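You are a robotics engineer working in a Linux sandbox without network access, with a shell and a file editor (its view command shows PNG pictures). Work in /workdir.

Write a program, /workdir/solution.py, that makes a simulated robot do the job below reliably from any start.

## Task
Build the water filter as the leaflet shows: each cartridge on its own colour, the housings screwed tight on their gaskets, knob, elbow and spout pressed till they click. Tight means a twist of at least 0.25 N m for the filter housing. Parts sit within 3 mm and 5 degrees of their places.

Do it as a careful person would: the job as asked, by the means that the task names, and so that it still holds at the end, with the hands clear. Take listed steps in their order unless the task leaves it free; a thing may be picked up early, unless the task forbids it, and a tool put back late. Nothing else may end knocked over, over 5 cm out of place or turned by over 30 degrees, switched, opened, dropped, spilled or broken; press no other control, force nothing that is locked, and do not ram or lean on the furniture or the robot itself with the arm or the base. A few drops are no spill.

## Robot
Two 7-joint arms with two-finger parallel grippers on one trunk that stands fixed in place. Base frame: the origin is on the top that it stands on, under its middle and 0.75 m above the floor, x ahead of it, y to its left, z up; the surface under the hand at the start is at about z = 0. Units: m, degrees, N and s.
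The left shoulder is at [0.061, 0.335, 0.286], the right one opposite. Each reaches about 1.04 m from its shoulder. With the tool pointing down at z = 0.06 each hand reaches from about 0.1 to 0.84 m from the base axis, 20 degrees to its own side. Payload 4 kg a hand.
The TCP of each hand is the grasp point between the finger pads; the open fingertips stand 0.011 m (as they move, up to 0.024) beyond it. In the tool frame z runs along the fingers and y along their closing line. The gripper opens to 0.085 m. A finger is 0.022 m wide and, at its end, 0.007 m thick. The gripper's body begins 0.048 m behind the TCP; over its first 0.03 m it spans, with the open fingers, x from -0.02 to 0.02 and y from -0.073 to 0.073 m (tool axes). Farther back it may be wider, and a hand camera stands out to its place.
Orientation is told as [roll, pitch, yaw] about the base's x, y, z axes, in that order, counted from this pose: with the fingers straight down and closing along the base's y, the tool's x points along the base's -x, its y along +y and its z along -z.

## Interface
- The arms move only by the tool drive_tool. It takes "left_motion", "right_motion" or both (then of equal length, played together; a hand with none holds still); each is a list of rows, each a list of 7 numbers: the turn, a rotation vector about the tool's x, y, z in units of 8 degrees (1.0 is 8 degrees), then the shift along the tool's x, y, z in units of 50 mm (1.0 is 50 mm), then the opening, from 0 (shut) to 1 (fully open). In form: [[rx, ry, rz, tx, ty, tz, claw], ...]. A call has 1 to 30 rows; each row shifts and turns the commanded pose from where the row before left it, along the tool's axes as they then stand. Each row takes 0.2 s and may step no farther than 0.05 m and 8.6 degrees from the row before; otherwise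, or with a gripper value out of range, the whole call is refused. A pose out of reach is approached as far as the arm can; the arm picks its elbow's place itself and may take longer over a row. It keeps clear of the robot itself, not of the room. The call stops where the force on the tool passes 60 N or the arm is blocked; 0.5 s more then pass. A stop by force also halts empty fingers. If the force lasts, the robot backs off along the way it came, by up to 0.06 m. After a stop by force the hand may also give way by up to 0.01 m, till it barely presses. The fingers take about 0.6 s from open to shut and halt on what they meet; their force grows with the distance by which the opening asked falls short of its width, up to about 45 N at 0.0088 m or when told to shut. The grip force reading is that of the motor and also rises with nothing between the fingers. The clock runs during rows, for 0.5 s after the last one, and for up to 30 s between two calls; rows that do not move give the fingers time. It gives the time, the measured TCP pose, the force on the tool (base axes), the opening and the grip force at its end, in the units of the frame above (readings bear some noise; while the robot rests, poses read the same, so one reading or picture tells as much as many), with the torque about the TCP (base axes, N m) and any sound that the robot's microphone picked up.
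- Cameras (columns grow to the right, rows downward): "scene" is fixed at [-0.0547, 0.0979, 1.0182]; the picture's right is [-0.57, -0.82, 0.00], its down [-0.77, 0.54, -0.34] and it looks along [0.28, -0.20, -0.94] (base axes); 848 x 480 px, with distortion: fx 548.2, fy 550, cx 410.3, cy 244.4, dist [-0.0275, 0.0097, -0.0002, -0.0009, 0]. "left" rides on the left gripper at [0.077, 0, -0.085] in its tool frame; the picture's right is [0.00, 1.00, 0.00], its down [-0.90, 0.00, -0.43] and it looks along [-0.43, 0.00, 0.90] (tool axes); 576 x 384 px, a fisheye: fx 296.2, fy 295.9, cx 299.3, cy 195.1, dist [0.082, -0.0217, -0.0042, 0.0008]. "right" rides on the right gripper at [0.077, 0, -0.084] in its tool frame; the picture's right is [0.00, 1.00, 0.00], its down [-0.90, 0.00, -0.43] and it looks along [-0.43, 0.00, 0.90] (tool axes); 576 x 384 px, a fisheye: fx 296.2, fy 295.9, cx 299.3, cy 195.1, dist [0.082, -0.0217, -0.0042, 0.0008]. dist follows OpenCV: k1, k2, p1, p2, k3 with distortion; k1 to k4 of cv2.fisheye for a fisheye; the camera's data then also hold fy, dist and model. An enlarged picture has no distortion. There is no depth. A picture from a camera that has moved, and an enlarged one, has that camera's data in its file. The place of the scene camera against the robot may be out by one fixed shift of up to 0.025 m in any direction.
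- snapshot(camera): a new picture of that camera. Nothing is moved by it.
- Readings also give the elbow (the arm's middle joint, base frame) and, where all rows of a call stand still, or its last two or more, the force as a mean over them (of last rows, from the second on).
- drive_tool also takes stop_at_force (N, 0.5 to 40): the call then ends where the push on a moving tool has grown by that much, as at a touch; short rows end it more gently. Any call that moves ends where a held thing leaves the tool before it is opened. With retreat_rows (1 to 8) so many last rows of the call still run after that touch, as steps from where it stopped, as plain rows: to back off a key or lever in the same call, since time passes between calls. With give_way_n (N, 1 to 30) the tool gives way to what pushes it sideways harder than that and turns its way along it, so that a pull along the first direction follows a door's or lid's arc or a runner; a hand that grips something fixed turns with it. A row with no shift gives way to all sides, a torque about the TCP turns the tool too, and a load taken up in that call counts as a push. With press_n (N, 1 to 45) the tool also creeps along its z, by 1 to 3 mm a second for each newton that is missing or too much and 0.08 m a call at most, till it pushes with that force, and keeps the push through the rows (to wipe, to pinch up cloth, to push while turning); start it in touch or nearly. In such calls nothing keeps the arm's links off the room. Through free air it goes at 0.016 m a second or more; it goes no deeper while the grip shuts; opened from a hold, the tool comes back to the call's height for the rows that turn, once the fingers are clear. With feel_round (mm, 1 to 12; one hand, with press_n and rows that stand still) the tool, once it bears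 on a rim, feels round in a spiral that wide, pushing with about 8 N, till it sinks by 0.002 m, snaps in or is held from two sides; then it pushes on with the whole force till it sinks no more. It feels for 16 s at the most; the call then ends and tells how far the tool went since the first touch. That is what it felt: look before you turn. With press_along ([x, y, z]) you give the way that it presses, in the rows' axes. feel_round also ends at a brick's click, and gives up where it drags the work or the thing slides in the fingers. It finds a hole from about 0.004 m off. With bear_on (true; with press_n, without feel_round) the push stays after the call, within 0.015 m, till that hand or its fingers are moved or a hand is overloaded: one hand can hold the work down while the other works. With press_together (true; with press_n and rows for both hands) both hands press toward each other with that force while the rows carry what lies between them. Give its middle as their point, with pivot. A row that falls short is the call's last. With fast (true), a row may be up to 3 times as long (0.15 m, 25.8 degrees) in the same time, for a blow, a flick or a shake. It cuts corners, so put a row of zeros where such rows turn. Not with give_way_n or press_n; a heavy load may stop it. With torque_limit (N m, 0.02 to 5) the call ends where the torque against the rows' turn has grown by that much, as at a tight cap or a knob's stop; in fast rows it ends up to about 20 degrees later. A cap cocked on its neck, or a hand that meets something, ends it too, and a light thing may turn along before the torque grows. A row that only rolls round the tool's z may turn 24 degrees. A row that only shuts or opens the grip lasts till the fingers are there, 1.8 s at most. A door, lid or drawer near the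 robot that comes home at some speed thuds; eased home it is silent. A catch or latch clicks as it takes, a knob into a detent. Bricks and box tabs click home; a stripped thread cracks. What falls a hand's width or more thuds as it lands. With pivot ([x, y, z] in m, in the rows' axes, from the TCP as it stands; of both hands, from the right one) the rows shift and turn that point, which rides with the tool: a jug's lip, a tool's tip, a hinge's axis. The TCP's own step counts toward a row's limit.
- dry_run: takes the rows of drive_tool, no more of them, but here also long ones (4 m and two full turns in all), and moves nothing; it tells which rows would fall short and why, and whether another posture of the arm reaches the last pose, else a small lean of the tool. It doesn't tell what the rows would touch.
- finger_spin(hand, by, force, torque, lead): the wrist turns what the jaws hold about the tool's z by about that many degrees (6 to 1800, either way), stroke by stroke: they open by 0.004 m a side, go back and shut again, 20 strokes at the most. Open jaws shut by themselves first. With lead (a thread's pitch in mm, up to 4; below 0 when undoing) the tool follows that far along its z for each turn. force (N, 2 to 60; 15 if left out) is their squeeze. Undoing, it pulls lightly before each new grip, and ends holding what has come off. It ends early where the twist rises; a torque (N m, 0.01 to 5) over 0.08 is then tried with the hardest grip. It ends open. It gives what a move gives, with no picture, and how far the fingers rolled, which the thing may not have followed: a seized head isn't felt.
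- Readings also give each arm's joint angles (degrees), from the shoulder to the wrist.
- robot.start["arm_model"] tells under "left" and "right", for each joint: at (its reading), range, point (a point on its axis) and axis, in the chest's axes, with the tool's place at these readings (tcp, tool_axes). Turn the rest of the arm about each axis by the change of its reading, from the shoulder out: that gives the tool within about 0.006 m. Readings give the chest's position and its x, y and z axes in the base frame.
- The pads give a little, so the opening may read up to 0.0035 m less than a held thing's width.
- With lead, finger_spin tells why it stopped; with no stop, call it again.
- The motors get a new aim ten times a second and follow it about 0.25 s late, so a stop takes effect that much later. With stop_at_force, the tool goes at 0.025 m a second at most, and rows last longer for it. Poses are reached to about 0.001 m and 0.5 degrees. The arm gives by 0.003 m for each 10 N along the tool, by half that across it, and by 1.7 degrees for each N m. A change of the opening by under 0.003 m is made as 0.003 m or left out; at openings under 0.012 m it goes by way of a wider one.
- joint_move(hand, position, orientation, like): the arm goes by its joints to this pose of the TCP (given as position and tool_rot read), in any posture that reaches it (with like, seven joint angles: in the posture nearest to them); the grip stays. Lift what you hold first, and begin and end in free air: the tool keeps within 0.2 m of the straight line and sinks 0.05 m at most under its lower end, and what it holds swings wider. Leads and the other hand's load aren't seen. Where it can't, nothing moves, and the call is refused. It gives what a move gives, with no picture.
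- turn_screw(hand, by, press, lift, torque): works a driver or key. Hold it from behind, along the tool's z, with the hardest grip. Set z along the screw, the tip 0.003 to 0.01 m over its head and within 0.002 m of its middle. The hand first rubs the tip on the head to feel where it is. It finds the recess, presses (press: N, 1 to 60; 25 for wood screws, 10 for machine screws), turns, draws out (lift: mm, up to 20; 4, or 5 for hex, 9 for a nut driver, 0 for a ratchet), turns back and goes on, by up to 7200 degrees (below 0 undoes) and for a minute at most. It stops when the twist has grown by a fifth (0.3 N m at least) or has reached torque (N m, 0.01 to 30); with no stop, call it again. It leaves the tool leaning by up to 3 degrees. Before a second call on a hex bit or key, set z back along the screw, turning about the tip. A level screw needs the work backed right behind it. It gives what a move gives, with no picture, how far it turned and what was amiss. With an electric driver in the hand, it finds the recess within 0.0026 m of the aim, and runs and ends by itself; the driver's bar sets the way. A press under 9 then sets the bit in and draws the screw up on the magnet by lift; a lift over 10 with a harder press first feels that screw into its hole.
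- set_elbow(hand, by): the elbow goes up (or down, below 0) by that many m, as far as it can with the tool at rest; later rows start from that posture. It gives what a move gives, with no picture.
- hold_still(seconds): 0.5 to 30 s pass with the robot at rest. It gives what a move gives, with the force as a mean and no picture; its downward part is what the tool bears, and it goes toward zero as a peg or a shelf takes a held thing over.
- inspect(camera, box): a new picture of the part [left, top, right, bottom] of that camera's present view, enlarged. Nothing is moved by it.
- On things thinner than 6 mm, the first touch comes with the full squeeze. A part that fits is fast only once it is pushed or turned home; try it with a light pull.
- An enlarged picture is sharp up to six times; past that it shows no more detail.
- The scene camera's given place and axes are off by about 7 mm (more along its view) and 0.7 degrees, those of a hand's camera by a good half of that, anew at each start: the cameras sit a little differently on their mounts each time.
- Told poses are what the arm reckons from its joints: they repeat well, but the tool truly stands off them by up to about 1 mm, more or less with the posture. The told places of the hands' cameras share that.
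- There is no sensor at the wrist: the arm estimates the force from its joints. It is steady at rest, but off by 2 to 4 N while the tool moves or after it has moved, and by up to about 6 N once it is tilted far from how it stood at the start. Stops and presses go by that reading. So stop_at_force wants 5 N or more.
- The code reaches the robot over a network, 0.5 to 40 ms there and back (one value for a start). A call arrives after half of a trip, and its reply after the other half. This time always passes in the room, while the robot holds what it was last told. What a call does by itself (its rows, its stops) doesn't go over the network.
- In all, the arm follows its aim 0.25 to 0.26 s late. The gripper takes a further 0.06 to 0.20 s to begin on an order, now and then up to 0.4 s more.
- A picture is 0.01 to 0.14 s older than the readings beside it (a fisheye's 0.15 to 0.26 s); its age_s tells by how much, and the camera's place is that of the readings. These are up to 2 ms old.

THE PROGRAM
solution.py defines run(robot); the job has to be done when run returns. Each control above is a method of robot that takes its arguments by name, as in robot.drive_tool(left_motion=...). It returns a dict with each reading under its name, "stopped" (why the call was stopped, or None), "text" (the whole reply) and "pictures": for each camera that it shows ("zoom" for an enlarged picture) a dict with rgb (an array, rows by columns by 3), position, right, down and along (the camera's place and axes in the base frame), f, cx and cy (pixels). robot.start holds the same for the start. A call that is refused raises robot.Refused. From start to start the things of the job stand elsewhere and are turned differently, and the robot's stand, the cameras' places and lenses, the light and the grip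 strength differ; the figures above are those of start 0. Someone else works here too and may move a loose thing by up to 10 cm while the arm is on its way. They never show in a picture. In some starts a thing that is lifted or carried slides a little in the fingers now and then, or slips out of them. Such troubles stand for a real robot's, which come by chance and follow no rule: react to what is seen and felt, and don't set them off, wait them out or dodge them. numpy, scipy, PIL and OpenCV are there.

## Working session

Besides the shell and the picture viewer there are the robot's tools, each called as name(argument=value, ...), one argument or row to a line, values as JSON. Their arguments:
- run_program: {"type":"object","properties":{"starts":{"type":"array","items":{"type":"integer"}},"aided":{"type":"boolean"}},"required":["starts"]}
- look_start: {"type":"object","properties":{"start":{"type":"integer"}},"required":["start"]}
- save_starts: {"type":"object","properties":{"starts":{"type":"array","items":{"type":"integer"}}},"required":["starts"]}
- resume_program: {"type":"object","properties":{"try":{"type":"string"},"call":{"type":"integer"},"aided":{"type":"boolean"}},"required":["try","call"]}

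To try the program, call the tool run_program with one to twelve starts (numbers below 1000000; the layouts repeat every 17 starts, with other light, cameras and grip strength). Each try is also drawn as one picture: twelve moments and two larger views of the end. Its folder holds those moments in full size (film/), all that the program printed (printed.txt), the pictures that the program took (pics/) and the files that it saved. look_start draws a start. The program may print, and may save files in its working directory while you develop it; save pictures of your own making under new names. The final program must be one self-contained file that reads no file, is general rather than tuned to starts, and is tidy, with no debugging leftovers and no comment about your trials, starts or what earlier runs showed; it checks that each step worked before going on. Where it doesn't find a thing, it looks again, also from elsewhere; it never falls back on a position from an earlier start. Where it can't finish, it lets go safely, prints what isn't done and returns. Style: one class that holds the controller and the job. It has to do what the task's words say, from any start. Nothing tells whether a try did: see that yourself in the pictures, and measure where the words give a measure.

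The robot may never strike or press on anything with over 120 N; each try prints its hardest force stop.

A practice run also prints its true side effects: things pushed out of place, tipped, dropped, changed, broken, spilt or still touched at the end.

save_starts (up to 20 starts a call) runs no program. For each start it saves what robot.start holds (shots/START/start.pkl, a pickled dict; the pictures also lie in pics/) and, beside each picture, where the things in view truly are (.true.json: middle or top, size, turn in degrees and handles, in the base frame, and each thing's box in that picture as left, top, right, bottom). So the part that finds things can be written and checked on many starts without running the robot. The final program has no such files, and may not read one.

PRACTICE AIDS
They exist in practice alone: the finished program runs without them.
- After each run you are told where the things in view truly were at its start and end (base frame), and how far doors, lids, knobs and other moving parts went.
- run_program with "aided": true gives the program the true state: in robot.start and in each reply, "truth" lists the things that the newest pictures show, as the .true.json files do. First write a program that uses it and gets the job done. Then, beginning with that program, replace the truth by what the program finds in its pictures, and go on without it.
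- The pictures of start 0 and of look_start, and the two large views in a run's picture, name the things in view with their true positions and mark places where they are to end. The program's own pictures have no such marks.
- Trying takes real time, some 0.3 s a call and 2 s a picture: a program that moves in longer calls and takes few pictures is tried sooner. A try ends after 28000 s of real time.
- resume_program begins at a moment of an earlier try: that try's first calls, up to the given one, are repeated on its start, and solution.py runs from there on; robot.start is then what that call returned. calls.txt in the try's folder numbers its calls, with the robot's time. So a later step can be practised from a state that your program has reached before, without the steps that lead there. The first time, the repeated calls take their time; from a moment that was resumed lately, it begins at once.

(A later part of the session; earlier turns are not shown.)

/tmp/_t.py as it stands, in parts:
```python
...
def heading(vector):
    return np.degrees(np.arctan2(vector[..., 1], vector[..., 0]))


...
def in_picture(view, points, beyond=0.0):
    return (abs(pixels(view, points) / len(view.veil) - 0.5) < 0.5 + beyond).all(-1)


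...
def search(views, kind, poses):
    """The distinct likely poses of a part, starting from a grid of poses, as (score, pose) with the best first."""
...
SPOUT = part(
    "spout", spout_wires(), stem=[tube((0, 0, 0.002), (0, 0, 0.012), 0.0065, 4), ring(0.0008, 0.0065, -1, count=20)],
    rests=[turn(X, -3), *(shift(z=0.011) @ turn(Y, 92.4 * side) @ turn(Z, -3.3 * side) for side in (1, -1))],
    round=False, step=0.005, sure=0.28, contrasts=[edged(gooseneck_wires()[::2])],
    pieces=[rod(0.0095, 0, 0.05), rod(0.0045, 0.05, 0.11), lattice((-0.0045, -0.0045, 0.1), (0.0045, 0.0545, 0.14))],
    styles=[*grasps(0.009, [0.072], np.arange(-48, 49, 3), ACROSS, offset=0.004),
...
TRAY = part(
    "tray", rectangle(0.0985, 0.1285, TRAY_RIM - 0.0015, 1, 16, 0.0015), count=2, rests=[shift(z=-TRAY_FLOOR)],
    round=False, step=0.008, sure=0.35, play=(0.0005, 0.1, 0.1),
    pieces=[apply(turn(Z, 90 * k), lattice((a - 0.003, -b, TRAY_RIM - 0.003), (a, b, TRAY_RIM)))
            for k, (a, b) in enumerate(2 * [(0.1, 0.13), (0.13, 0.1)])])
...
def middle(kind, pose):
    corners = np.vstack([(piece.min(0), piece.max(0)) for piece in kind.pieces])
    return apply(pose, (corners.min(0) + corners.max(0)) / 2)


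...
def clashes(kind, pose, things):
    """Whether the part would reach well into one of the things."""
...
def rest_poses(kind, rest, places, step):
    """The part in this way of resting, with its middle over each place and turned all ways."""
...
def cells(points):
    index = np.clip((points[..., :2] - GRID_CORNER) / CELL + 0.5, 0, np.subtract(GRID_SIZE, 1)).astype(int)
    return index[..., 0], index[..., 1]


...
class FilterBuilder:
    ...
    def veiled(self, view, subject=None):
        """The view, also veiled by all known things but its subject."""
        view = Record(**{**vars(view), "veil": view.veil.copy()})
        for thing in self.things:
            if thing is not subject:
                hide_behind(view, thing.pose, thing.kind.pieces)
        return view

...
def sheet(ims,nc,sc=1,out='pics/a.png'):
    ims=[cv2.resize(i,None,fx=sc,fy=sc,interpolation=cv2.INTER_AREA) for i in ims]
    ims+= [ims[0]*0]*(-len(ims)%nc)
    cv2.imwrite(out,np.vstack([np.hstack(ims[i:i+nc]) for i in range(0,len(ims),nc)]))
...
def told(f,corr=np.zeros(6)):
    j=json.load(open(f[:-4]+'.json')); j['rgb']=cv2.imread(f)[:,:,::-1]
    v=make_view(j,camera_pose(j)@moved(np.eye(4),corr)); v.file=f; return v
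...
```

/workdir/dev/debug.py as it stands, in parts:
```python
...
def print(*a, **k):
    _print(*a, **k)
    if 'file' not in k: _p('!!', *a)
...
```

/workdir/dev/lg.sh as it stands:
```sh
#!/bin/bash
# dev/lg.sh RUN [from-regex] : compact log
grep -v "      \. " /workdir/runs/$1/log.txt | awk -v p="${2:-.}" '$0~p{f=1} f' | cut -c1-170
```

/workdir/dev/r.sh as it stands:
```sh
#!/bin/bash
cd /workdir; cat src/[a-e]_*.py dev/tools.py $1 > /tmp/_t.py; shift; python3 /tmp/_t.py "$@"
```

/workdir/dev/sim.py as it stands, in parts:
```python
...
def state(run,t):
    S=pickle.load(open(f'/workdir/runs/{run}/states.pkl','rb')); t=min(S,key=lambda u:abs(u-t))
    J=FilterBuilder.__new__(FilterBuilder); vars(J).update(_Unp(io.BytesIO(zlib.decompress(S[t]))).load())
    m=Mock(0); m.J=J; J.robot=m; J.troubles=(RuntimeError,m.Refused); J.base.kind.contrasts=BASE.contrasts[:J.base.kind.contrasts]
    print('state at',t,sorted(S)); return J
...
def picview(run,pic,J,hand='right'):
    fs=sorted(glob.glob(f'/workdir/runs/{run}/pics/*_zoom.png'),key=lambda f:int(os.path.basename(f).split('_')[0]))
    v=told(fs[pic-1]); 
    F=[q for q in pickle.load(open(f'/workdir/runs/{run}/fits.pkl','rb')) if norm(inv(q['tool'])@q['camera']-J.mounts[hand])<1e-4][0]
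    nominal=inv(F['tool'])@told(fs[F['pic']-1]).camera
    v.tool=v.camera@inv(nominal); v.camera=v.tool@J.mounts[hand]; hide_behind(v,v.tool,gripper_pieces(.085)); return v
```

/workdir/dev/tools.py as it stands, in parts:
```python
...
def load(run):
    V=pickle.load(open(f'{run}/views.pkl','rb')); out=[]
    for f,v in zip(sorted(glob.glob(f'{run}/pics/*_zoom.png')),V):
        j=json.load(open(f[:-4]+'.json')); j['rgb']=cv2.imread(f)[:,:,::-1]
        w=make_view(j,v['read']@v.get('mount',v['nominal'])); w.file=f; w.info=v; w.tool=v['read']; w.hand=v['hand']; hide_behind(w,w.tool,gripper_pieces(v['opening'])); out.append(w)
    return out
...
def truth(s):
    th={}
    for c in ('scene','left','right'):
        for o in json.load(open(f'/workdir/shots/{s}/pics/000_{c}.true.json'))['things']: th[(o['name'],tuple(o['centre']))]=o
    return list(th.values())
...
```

View /workdir/pics/a.png

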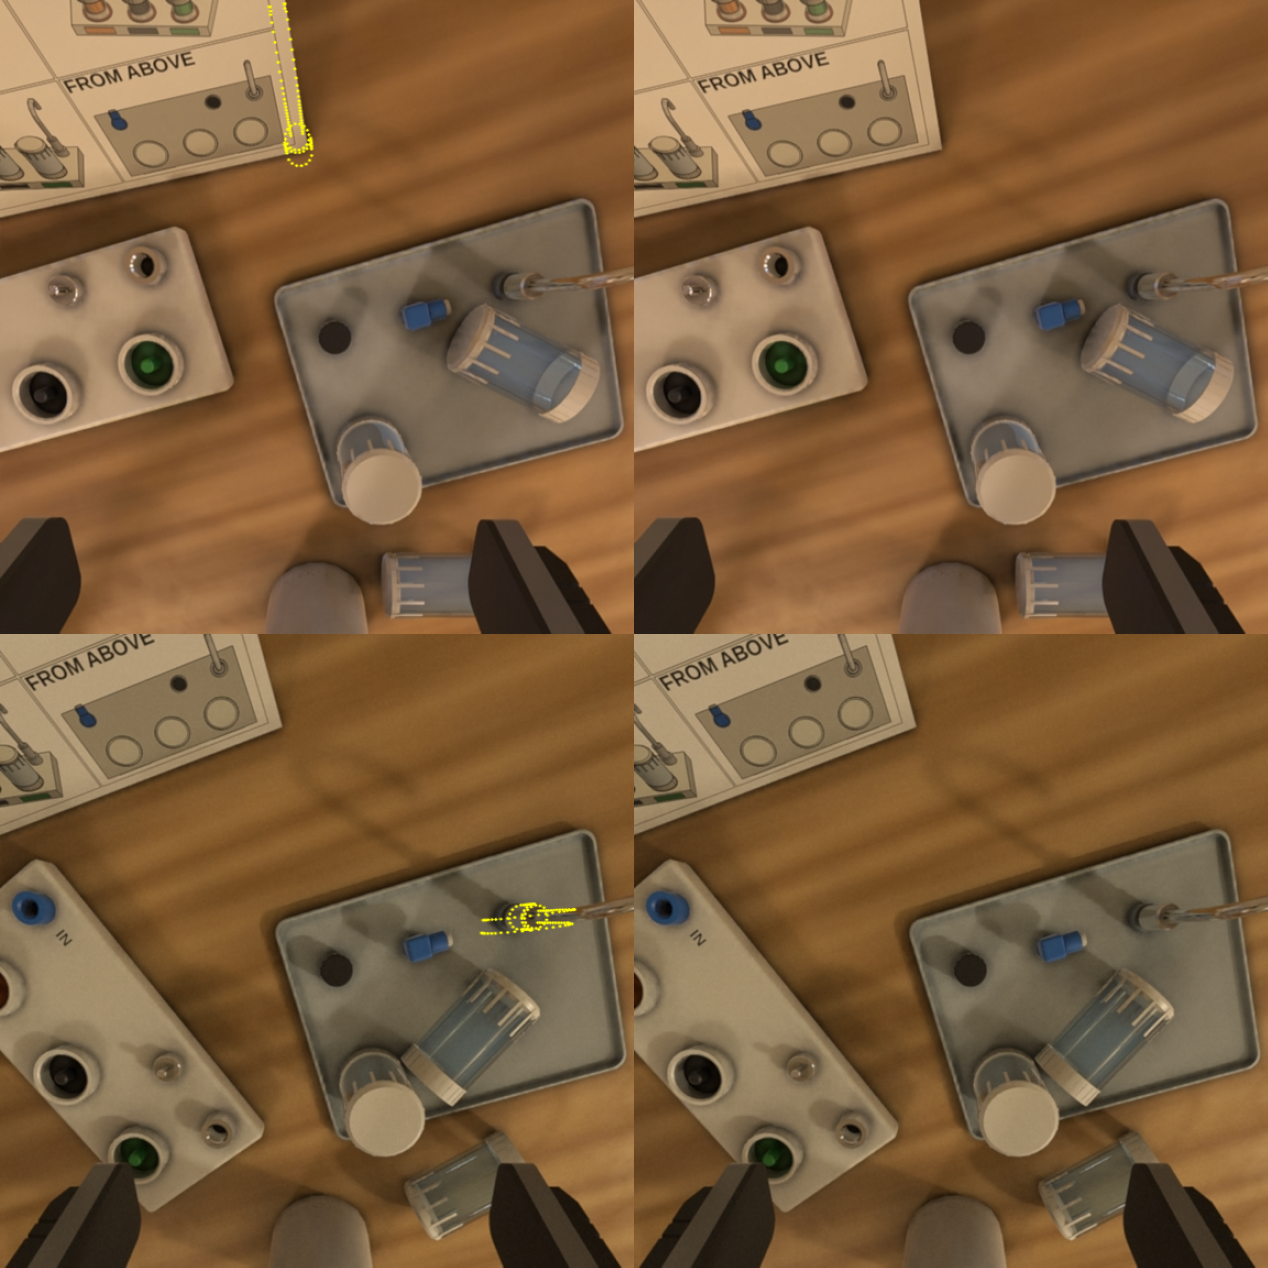

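```bash
cd /workdir && cat > /tmp/a1.py <<'P'
import sys
runs=sorted(glob.glob('/workdir/runs/040_*')+glob.glob('/workdir/runs/037_*'))[int(sys.argv[1])::2]
for r in runs:
    r=os.path.basename(r); n=int(r.split('start')[1])
    try:
        S=pickle.load(open(f'/workdir/runs/{r}/states.pkl','rb'))
        with contextlib.redirect_stdout(io.StringIO()): J=state(r,sorted(S)[1])
    except Exception as e: print(r,'no state'); continue
    V=[picview(r,k,J) for k in (11,12)]
    J.things=[t for t in J.things if t.kind is not SPOUT and t.kind is not TRAY]
    shown=[J.veiled(v) for v in V]
    places=J.places((-.08,-.85),(.64,.55),.005); places=places[in_picture(V[1],places)&(J.ground[cells(places)]<.06)]
    R=[e for e in search(shown,SPOUT,rest_poses(SPOUT,SPOUT.rests[0],places,.005)) if not clashes(SPOUT,e[1],J.things)]
    tr=[o['centre'] for o in truth(n%17) if 'spout' in o['name']]
    print(r,np.round(tr[0][:2],3) if tr else None,[(round(float(a),2),middle(SPOUT,p)[:2].round(3).tolist(),round(heading(p[:,0]))) for a,p in R[:3]],flush=True)
P
cat src/[a-e]_*.py dev/tools.py dev/sim.py /tmp/a1.py > /tmp/a1x.py; time (OMP_NUM_THREADS=1 python3 /tmp/a1x.py 0 > /tmp/o0 2>&1 & OMP_NUM_THREADS=1 python3 /tmp/a1x.py 1 > /tmp/o1 2>&1; wait); cat /tmp/o0 /tmp/o1
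```

```text
037_start85 [ 0.355 -0.436] [(0.36, [0.353, -0.436], 179), (0.1, [0.341, -0.431], 142), (0.1, [0.311, -0.656], -142)]
037_start87 [ 0.305 -0.586] [(0.39, [0.305, -0.586], -180), (0.16, [0.304, -0.595], 0), (0.12, [0.258, -0.625], 105)]
037_start89 [ 0.355 -0.586] [(0.34, [0.354, -0.583], -178), (0.17, [0.354, -0.592], 2), (0.06, [0.226, -0.604], 9)]
037_start91 [ 0.305 -0.586] [(0.34, [0.305, -0.585], 180), (0.2, [0.305, -0.594], 0), (0.18, [0.234, -0.631], 78)]
037_start93 [ 0.307 -0.581] [(0.42, [0.307, -0.579], -179), (0.1, [0.294, -0.576], 145), (0.06, [0.191, -0.607], 10)]
037_start95 [ 0.355 -0.536] [(0.45, [0.355, -0.535], -179), (0.16, [0.355, -0.545], 1), (0.1, [0.325, -0.23], 172)]
040_start100 [ 0.255 -0.586] [(0.29, [0.254, -0.583], 179), (0.18, [0.197, -0.66], -46), (0.16, [0.18, -0.631], 77)]
040_start102 [ 0.355 -0.436] [(0.28, [0.355, -0.435], -174), (0.18, [0.463, -0.625], 84), (0.15, [0.297, -0.637], 57)]
040_start104 [ 0.305 -0.586] [(0.39, [0.304, -0.585], -180), (0.16, [0.304, -0.596], 1), (0.11, [0.307, -0.251], 65)]
040_start106 [ 0.355 -0.586] [(0.41, [0.355, -0.585], -179), (0.12, [0.343, -0.625], 83), (0.03, [0.337, -0.578], 131)]
040_start108 [ 0.305 -0.586] [(0.36, [0.304, -0.587], 180), (0.34, [0.462, -0.43], 83), (0.32, [0.465, -0.43], -97)]
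040_start98 [ 0.355 -0.536] [(0.41, [0.354, -0.535], -179), (0.18, [0.355, -0.545], 0), (0.11, [0.31, -0.755], -40)]
037_start86 no state
037_start88 [ 0.355 -0.536] [(0.4, [0.354, -0.535], -179), (0.17, [0.354, -0.544], 1), (0.08, [0.386, -0.37], 178)]
037_start90 [ 0.366 -0.525] [(0.39, [0.365, -0.524], -175), (0.13, [0.366, -0.538], 1), (0.12, [0.309, -0.756], -38)]
037_start92 [ 0.355 -0.533] [(0.41, [0.356, -0.532], -180), (0.13, [0.328, -0.29], -179), (0.11, [0.328, -0.243], -1)]
037_start94 [ 0.305 -0.486] [(0.39, [0.304, -0.486], -180), (0.1, [0.297, -0.7], -153), (0.08, [0.275, -0.699], 151)]
037_start96 [ 0.305 -0.586] [(0.4, [0.305, -0.585], -180), (0.21, [0.306, -0.593], 1), (0.15, [0.19, -0.605], 0)]
040_start101 [ 0.355 -0.536] [(0.38, [0.353, -0.535], -179), (0.13, [0.354, -0.548], 0), (0.13, [0.22, -0.74], 1)]
040_start103 [ 0.305 -0.586] [(0.36, [0.306, -0.587], -180), (0.2, [0.305, -0.599], -1), (0.1, [0.317, -0.589], -144)]
040_start105 [ 0.355 -0.536] [(0.43, [0.355, -0.536], -180), (0.13, [0.355, -0.549], 1), (0.1, [0.221, -0.784], 179)]
040_start107 [ 0.366 -0.525] [(0.42, [0.365, -0.525], -175), (0.14, [0.366, -0.537], 3), (0.14, [0.221, -0.739], 1)]
040_start97 [ 0.355 -0.536] [(0.39, [0.355, -0.535], -179), (0.14, [0.355, -0.547], 0), (0.12, [0.31, -0.755], -41)]
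040_start99 [ 0.311 -0.573] [(0.45, [0.311, -0.57], 179), (0.2, [0.311, -0.58], -2), (0.13, [0.288, -0.61], 95)]
real	0m49.499s
user	1m29.237s
sys	0m0.650s
```

```bash
cd /workdir && dev/lg.sh 040_start108 "INSTALL housing" | grep -v -E "find_base|follow base|follow tray|bare|load" | awk '$1>1180 && $1<1580'| cut -c1-140; dev/lg.sh 040_start105 "plan elbow" | awk '$1<200'| cut -c1-140; dev/lg.sh 040_start102 "DROP housing" | grep -v -E "find_base|follow base|follow tray|bare|load" | awk '$1<1000' | cut -c1-140; dev/lg.sh 040_start103 "DROP housing" | grep -v -E "find_base|follow base|follow tray|bare|load" | cut -c1-140 | head -40
```

```text
1186.8    locate #117 0.48 True [ 0.5153 -0.6283  0.0314] lean 90 d (-0.0 0.1 -1.1|0.1 -0.1 -0.1)
1186.8   found spout [ 0.5651 -0.6735  0.072 ] lean 3 0.48  pic 92
1201.9    locate #120 0.00 True [ 0.5644 -0.6731  0.0724] lean 3 d (-0.6 0.3 0.4|-0.3 0.1 -0.7)
1210.3   plan spout right cost 15.9 tilt 47 w 0.009 [ 0.5644 -0.6731  0.0724] lean 2 via (157.5 -309.9 11.0|-72.6 -68.6 -65.7)
1226.4    follow spout #121 0.48 True d (-0.1 0.4 0.1|-0.1 -0.2 -0.5)
1236.5    follow spout #122 0.38 True d (0.1 -0.2 0.2|0.0 0.1 0.0)
1243.1    follow spout #123 0.42 True d (-0.2 -0.5 0.2|0.3 -0.2 -0.0)
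1247.3   draw_out
1251.5    follow holder #124 0.35 True d (-3.4 1.6 0.0|0.0 0.0 -0.0)
1251.5   set_down
1292.1   plan housing right cost 5.3 tilt 17 w 0.055 [ 0.5153 -0.6283  0.0314] lean 89 
1308.2    follow housing #127 0.54 True d (0.2 0.2 0.6|0.0 -0.0 0.2)
1313.3    follow housing #128 0.70 True d (0.1 -0.1 -0.0|-0.2 0.2 -0.2)
1319.7   insert
1322.6 ** DROP housing [ 0.5158 -0.6285  0.0884]
1324.0    forget housing [ 0.5158 -0.6285  0.0884]
1324.0 !! housing: it slipped out of the fingers
1348.3   found housing [ 0.5153 -0.6286  0.0325] lean 89 0.49  pic 107
1357.5    locate #132 0.47 True [ 0.5154 -0.6288  0.0314] lean 90 d (0.1 -0.1 -1.2|0.0 -0.0 -0.2)
1357.5   plan housing right cost 5.4 tilt 17 w 0.055 [ 0.5154 -0.6288  0.0314] lean 89 
1370.2    follow housing #133 0.57 True d (0.0 0.0 0.6|0.0 -0.0 0.1)
1376.8    follow housing #134 0.60 True d (-0.0 -0.0 -0.1|0.2 -0.2 -0.0)
1381.5   insert
1419.5    examine #140 0.42 (-5.5 0.4 42.9|1.0 0.4 -179.8) lean 0.7 False
1419.5 !! housing: the housing doesn't sit right
1429.8   screw
1441.6    follow housing #142 0.50 True d (-0.8 -0.6 -1.4|0.2 0.0 0.0)
1446.2    follow housing #143 0.46 True d (-0.2 0.1 -0.2|0.1 0.1 0.0)
1577.9    examine #145 0.61 (0.3 -0.2 33.1|-0.0 0.1 0.0) lean 0.1 True
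1577.9 INSTALL spout
1577.9   plan spout right cost 7.5 tilt 44 w 0.009 [ 0.1793 -0.2396  0.0085] lean 92 
 122.5   plan elbow right cost 1.4 tilt 27 w 0.035 [ 0.3552 -0.44    0.0218] lean 0 
 139.9    follow elbow #2 0.70 True d (0.2 1.2 0.0|-0.0 0.0 0.2)
 144.3    follow elbow #3 0.69 True d (0.4 -0.4 0.0|-0.1 0.0 0.9)
 147.8   draw_out
 151.9    follow holder #4 0.55 True d (-0.7 0.2 -0.0|0.0 -0.0 -0.0)
 151.9   insert
 160.0    load #5 0.68 True d (0.1 -0.4 -0.3|0.3 0.5 -0.0)
 160.0    follow base #6 0.61 True d (-0.2 0.3 0.0|0.0 0.0 0.1)
 166.8    load #7 0.65 True d (0.3 -0.0 -0.2|0.2 0.7 0.1)
 166.8    follow base #8 0.56 True d (-0.1 0.1 0.1|0.1 0.1 -0.0)
 186.9    press low
 191.2    follow base #9 0.57 True d (0.3 0.1 0.1|0.0 0.0 0.1)
 191.2    examine #10 0.64 (-0.8 -0.6 30.9|-0.8 0.5 -4.7) lean 0.9 False
 191.2   push_home
 635.7 ** DROP housing [ 0.3099 -0.1906  0.2019]
 637.1    forget housing [ 0.31   -0.1905  0.2029]
 637.1 !! housing: it slipped out of the fingers
 645.3   found housing [ 0.3103 -0.1914  0.0498] lean 0 0.42  pic 66
 657.9    locate #81 0.00 True [ 0.3104 -0.1911  0.0503] lean 0 d (0.1 0.2 0.4|-0.1 0.1 -0.0)
 657.9   plan housing left cost 0.2 tilt 0 w 0.055 [ 0.3104 -0.1911  0.0503] lean 0 
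 666.8    follow housing #82 0.61 True d (0.1 0.7 -1.5|-0.0 0.1 -0.0)
 671.6    follow housing #83 0.55 True d (0.0 0.2 0.5|0.0 -0.0 0.0)
 675.4   insert
 698.0    examine #89 0.52 (-0.2 -0.0 41.9|-0.3 -0.1 -0.0) lean 0.3 False
 698.0   screw
 713.6    follow housing #90 0.65 True d (0.1 -0.9 -0.4|0.1 0.1 0.0)
 719.6    follow housing #91 0.59 True d (-0.2 -0.3 0.2|-0.0 0.1 0.0)
 850.9    examine #93 0.62 (-0.4 -0.5 32.8|-0.0 0.1 -0.0) lean 0.1 True
 850.9 INSTALL housing
 850.9   plan housing left cost 1.1 tilt 15 w 0.055 [ 0.2519 -0.3554  0.0528] lean 0 
 868.1    follow housing #94 0.49 True d (1.2 0.7 -0.6|-0.2 0.1 -0.0)
 874.5    follow housing #95 0.52 True d (-0.2 -0.0 0.6|-0.0 -0.0 0.0)
 878.2   insert
 901.6    examine #101 0.58 (0.6 -0.5 41.0|-0.5 -0.7 0.0) lean 0.9 False
 901.6   screw
 907.0    follow housing #102 0.57 True d (-1.9 0.7 -0.1|-0.1 -0.1 -0.0)
 911.6    follow housing #103 0.53 True d (0.1 -0.2 0.3|0.0 -0.1 0.0)
1321.0 ** DROP housing [ 0.2862 -0.1812  0.1846]
1322.3    forget housing [ 0.2862 -0.1812  0.1847]
1322.3 !! housing: it slipped out of the fingers
1340.8   found housing [ 0.2866 -0.1808  0.0908] lean 0 0.40  pic 120
1352.6    locate #126 0.23 True [ 0.2866 -0.1809  0.092 ] lean 0 d (-0.0 -0.1 1.2|-0.1 0.1 0.0)
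1352.6   screw
1360.6    follow housing #127 0.56 True d (-0.4 -0.1 -0.9|-0.3 -0.1 -0.0)
1365.0    follow housing #128 0.46 True d (-0.1 0.2 0.0|0.0 0.0 -0.0)
1496.4    examine #130 0.55 (0.4 0.1 32.8|0.2 -0.1 0.0) lean 0.3 True
1496.4 INSTALL housing
1521.7   plan housing right cost 8.7 tilt 29 w 0.055 [ 0.0916 -0.4761  0.0282] lean 90 via (350.0 -70.0 28.0|-127.3 0.0 127.3)
1535.1    follow housing #131 0.39 True d (-0.6 1.2 -0.7|0.3 0.1 0.3)
1540.1    follow housing #132 0.26 True d (0.4 0.4 -0.0|-0.2 -0.1 -0.4)
1544.5   set_down
1564.5   plan housing left cost 4.2 tilt 25 w 0.055 [ 0.301  -0.0697  0.0274] lean 89 
1583.7    follow housing #134 0.69 True d (0.9 -2.8 0.2|-0.0 -0.4 0.1)
1590.1    follow housing #135 0.69 True d (0.0 -0.1 0.0|-0.0 -0.0 0.0)
1594.4   insert
1608.9 ** DROP housing [ 0.3699 -0.1521  0.184 ]
1610.2    forget housing [ 0.3698 -0.1521  0.184 ]
1610.2 !! housing: it slipped out of the fingers
1629.1   found housing [0.3788 0.1186 0.0318] lean 89 0.15  pic 137
1643.2    forget housing [0.3788 0.1186 0.0318]
1643.2    locate #141 0.00 False [0.3788 0.1186 0.0318] lean 90 d (0.0 0.0 0.0|0.0 0.0 0.0)
2063.7 !! housing: not found: housing
2207.4 !! FAILED 
2212.5 INSTALL housing
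2212.5 Traceback (most recent call last):
  File "solution.py", line 1871, in run
    try: J.build()
         ~~~~~~~^^
  File "solution.py", line 1739, in build
    self.install(*self.steps[0])
    ~~~~~~~~~~~~^^^^^^^^^^^^^^^^
  File "solution.py", line 1865, in install
    try: inst(k, s)
         ~~~~^^^^^^
  File "solution.py", line 1772, in g
    r = f(self, *a, **k)
  File "solution.py", line 1701, in install
```

```bash
cd /workdir && python3 - <<'P'
import glob,re
for kind in ('elbow','spout'):
  R=[]
  for f in sorted(glob.glob('runs/0[34]*/log.txt')):
    L=[l for l in open(f) if '      . ' not in l]
    cur=None;o=[]
    for l in L:
        m=re.search(r'INSTALL (\w+)',l)
        if m: cur=m.group(1)
        if cur!=kind: continue
        if 'plan '+kind in l: o=[re.search(r'w (\S+)',l).group(1),re.search(r'cost (\S+)',l).group(1),'t'+re.search(r'tilt (\S+)',l).group(1)]
        if 'press ' in l and o: o.append(l.split()[-1][:4])
        if 'examine' in l and o:
            m=re.search(r' (\S+)\) lean',l); o.append(m.group(1))
    if o: R.append((o,f[5:-8].replace('_start','.')))
  print(kind)
  print('; '.join(' '.join(o)+' '+f for o,f in sorted(R) if o[0]=='0.035' or len(o)!=5 or abs(float(o[-1]))>1.5), len(R))
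P
```

```text
elbow
right 1.3 t26 clic -1.7 032.81; right 1.3 t26 clic -1.7 037.92; right 1.3 t27 clic -5.5 033.77; right 1.4 t27 low -4.7 -3.0 clic -2.7 040.105; right 1.5 t29 038.94; right 1.7 t29 037.95; right 1.8 t17 038.92; right 1.8 t17 -5.3 clic -5.2 038.93; right 1.8 t32 1.7 clic 2.0 038.88; right 1.8 t32 clic 1.8 037.94; right 19.3 t11 038.95; right 2.5 t1 clic 1.7 039.94; right 2.7 t12 firm -1.6 0.6 clic -1.2 040.108; right 2.9 t14 038.89; right 3.1 t8 clic -1.9 032.74; right 3.2 t27 038.85; right 6.7 t53 clic -2.2 038.96; right 7.7 t53 clic 9.3 039.92; right 9.3 t48 clic -2.0 037.96 54
spout
0.009 1.0 t12 clic -2.0 037.90; 0.009 1.0 t6 clic -2.2 037.85; 0.009 1.4 t0 039.94; 0.009 1.7 t18 clic 2.5 037.88; 0.009 2.1 t24 None 031.59; 0.009 3.1 t3 clic -2.3 032.78; 0.009 4.7 t36 clic 2.4 030.59; 0.009 4.8 t36 clic 2.2 036.76; 0.009 4.8 t6 clic -2.4 032.70; 0.009 44.2 t23 039.92 41
```

```bash
cd /workdir && python3 - <<'P'
import glob,re
kind='elbow'
R=[]
for f in sorted(glob.glob('runs/0[34]*/log.txt')):
    L=[l for l in open(f) if '      . ' not in l]
    cur=None;o=[]
    for l in L:
        m=re.search(r'INSTALL (\w+)',l)
        if m: cur=m.group(1)
        if cur!=kind: continue
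        if 'plan '+kind in l: o=[re.search(r' w (\S+)',l).group(1),re.search(r'cost (\S+)',l).group(1),'t'+re.search(r'tilt (\S+)',l).group(1)]
        if 'press ' in l and o: o.append(l.split()[-1][:4])
        if 'examine' in l and o:
            m=re.search(r' (\S+)\) lean',l); o.append(m.group(1))
    if o and len(o)>3: R.append((o,f[5:-8].replace('_start','.')))
for w in ('0.018','0.035'):
    print(w,'; '.join(' '.join(o[1:])+(' L%d'%(int(f.split('.')[1])%17) if w=='0.035' else '') for o,f in sorted(R) if o[0]==w))
P
cat dev/plans.sh; cat dev/plan.py
```

```text
0.018 1.4 t14 clic 0.2; 1.4 t15 clic -0.0; 1.8 t0 clic -0.5; 2.1 t18 clic 0.0; 2.4 t5 clic 0.5; 2.4 t5 clic 1.0; 2.5 t1 clic 1.7; 2.6 t6 clic -0.8; 2.6 t8 clic 0.4; 2.7 t12 firm -1.6 0.6 clic -1.2; 2.7 t5 clic 1.3; 2.8 t9 clic 0.1; 2.9 t14 clic -1.3; 2.9 t14 clic 0.9; 2.9 t17 clic 0.9; 3.1 t2 clic 1.0; 3.1 t8 clic -1.9; 3.1 t9 clic 0.5; 3.5 t14 clic 1.2; 4.2 t19 clic 1.4; 7.2 t0 clic 0.1; 7.6 t41 clic -0.9; 7.6 t41 clic -1.3; 9.3 t48 clic -2.0
0.035 1.3 t26 clic -0.2 L13; 1.3 t26 clic -0.5 L7; 1.3 t26 clic -1.7 L13; 1.3 t26 clic -1.7 L7; 1.3 t27 clic -5.5 L9; 1.4 t27 low -4.7 -3.0 clic -2.7 L3; 1.6 t30 clic -0.4 L3; 1.7 t29 clic -1.2 L10; 1.8 t17 -5.3 clic -5.2 L8; 1.8 t17 clic -0.5 L2; 1.8 t17 clic -0.8 L2; 1.8 t17 clic 0.4 L8; 1.8 t17 clic 0.4 L8; 1.8 t30 clic -0.5 L15; 1.8 t32 1.7 clic 2.0 L3; 1.8 t32 clic 1.8 L9; 1.8 t33 clic 0.4 L3; 1.8 t33 clic 0.7 L15; 13.0 t49 clic -1.0 L5; 2.0 t20 clic -1.3 L2; 6.7 t53 clic -2.2 L11; 7.7 t53 clic 9.3 L7; 8.0 t47 clic -0.2 L1; 9.0 t9 clic 0.5 L11
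#!/bin/bash
cd /workdir; cat src/[a-e]_*.py dev/tools.py dev/sim.py dev/rt.py > /tmp/_rt.py
OMP_NUM_THREADS=1 python3 /tmp/_rt.py $1 0 1 2 3 4 5 6 7 8 > /tmp/o1 2>&1 & OMP_NUM_THREADS=1 python3 /tmp/_rt.py $1 9 10 11 12 13 14 15 16 > /tmp/o2 2>&1; wait; cat /tmp/o1 /tmp/o2 | grep "\[\|!!\|Err"
import time
class R:
    def __init__(s,n): s.start=pickle.load(open(f'/workdir/shots/{n}/start.pkl','rb'))
KN={k.name:k for k in PARTS}
def world(s,flip=0):
    J=FilterBuilder(R(s)); T=truth(s); b=[o for o in T if o['name'].endswith('base')][0]
    J.base=new_thing(BASE,shift(*b['centre'][:2])@turn(Z,b['yaw'])); J.things.append(J.base)
    J.ground=surroundings(body(BASE,J.base.pose)[:,0].max()+.012,J.base.pose[1,3])
    for o in sorted(T,key=lambda o:o.get('tilt',0)):
        k=KN.get(o['name'].split()[-1])
        if not k: continue
        R_=turn(Z,o['yaw'])
        P=shift(*o['centre'])@R_@shift(*-middle(k,UPRIGHT))
        if o['tilt']>45:
            tr=cKDTree(np.vstack([body(t.kind,t.pose) for t in J.things]))
            for i in range(100):
                P=shift(*o['centre'])@turn(Z,rng.uniform(0,360))@turn(Y,90)@shift(*-middle(k,UPRIGHT))
                if tr.query(body(k,P)[::5],distance_upper_bound=.02)[0].min()>.006: break
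        if o['tilt']<45: P[2,3]=o['foot_top_z'][0]
        J.things.append(new_thing(k,P)); J.things[-1].colour=np.zeros(3)
    return J

rng=np.random.default_rng(int(sys.argv[1]))
for s in range(17):
    J=world(s); line=''; t0=time.time()
    for kind,seat in [(ELBOW, INLET), (KNOB, STEM), *((kind, neck) for kind in (GASKET, CARTRIDGE) for neck in NECKS), *((HOUSING, NECKS[index]) for index in (1, 0, 2)), (SPOUT, OUTLET)]:
        goal=J.base.pose@seat@shift(z=kind.mouth if kind is GASKET else kind.home)
        p=min((J.plan(t,goal) for t in J.things if t.kind is kind and t.seat is None),key=lambda p:p.cost)
        if p.cost>14: p=min((J.plan(t,goal,[np.array([.17,-.02,0]),np.array([.42,-.55,0])]) for t in J.loose(kind)),key=lambda p:p.cost)
        t=p.thing; line+=' %s%s%s%.1f/%d%s'%(kind.name[0],'_' if lean(t.pose)>45 else 'y' if p.width==.0346 else '',p.hand[0].upper(),p.cost,180-lean(t.pose@p.grasp),'' if p.stop is None else '*')
        if lean(t.pose)<10 and t.pose[2,3]<.01:
            if kind.snaps: J.things.append(new_thing(HOLDERS[kind.name],t.pose))
        t.seat=seat@shift(z=kind.home); t.pose=J.base.pose@t.seat
    print(s,line,'%ds'%(time.time()-t0),flush=True)
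```

```bash
cd /workdir && awk '$1>1609 && $1<1700' runs/040_start103/log.txt | grep -E "follow" | cut -c1-100; cat > /tmp/a1.py <<'P'
fs=sorted(glob.glob('/workdir/runs/040_start103/pics/*_zoom.png'),key=lambda f:int(os.path.basename(f).split('_')[0]))
ims=[]
for i in range(135,146):
    v=told(fs[i])
    if in_picture(v,np.array([.443,-.029,.05]),-.1): ims.append(v.rgb[:,:,::-1].astype(np.uint8).copy()); print(i+1)
sheet(ims[:3],3,.8)
P
dev/r.sh /tmp/a1.py
```

```text
1618.7    follow base #138 0.69 True d (-0.1 0.4 0.0|-0.0 -0.0 0.0)
1648.0    follow tray #142 0.63 True d (0.0 -0.3 0.1|0.0 -0.0 -0.0)
1665.7    follow tray #143 0.65 True d (3.5 1.1 0.0|0.0 -0.0 -0.0)
1689.8    follow tray #144 0.64 True d (0.2 1.2 -0.1|0.0 0.0 0.0)
136
137
142
```

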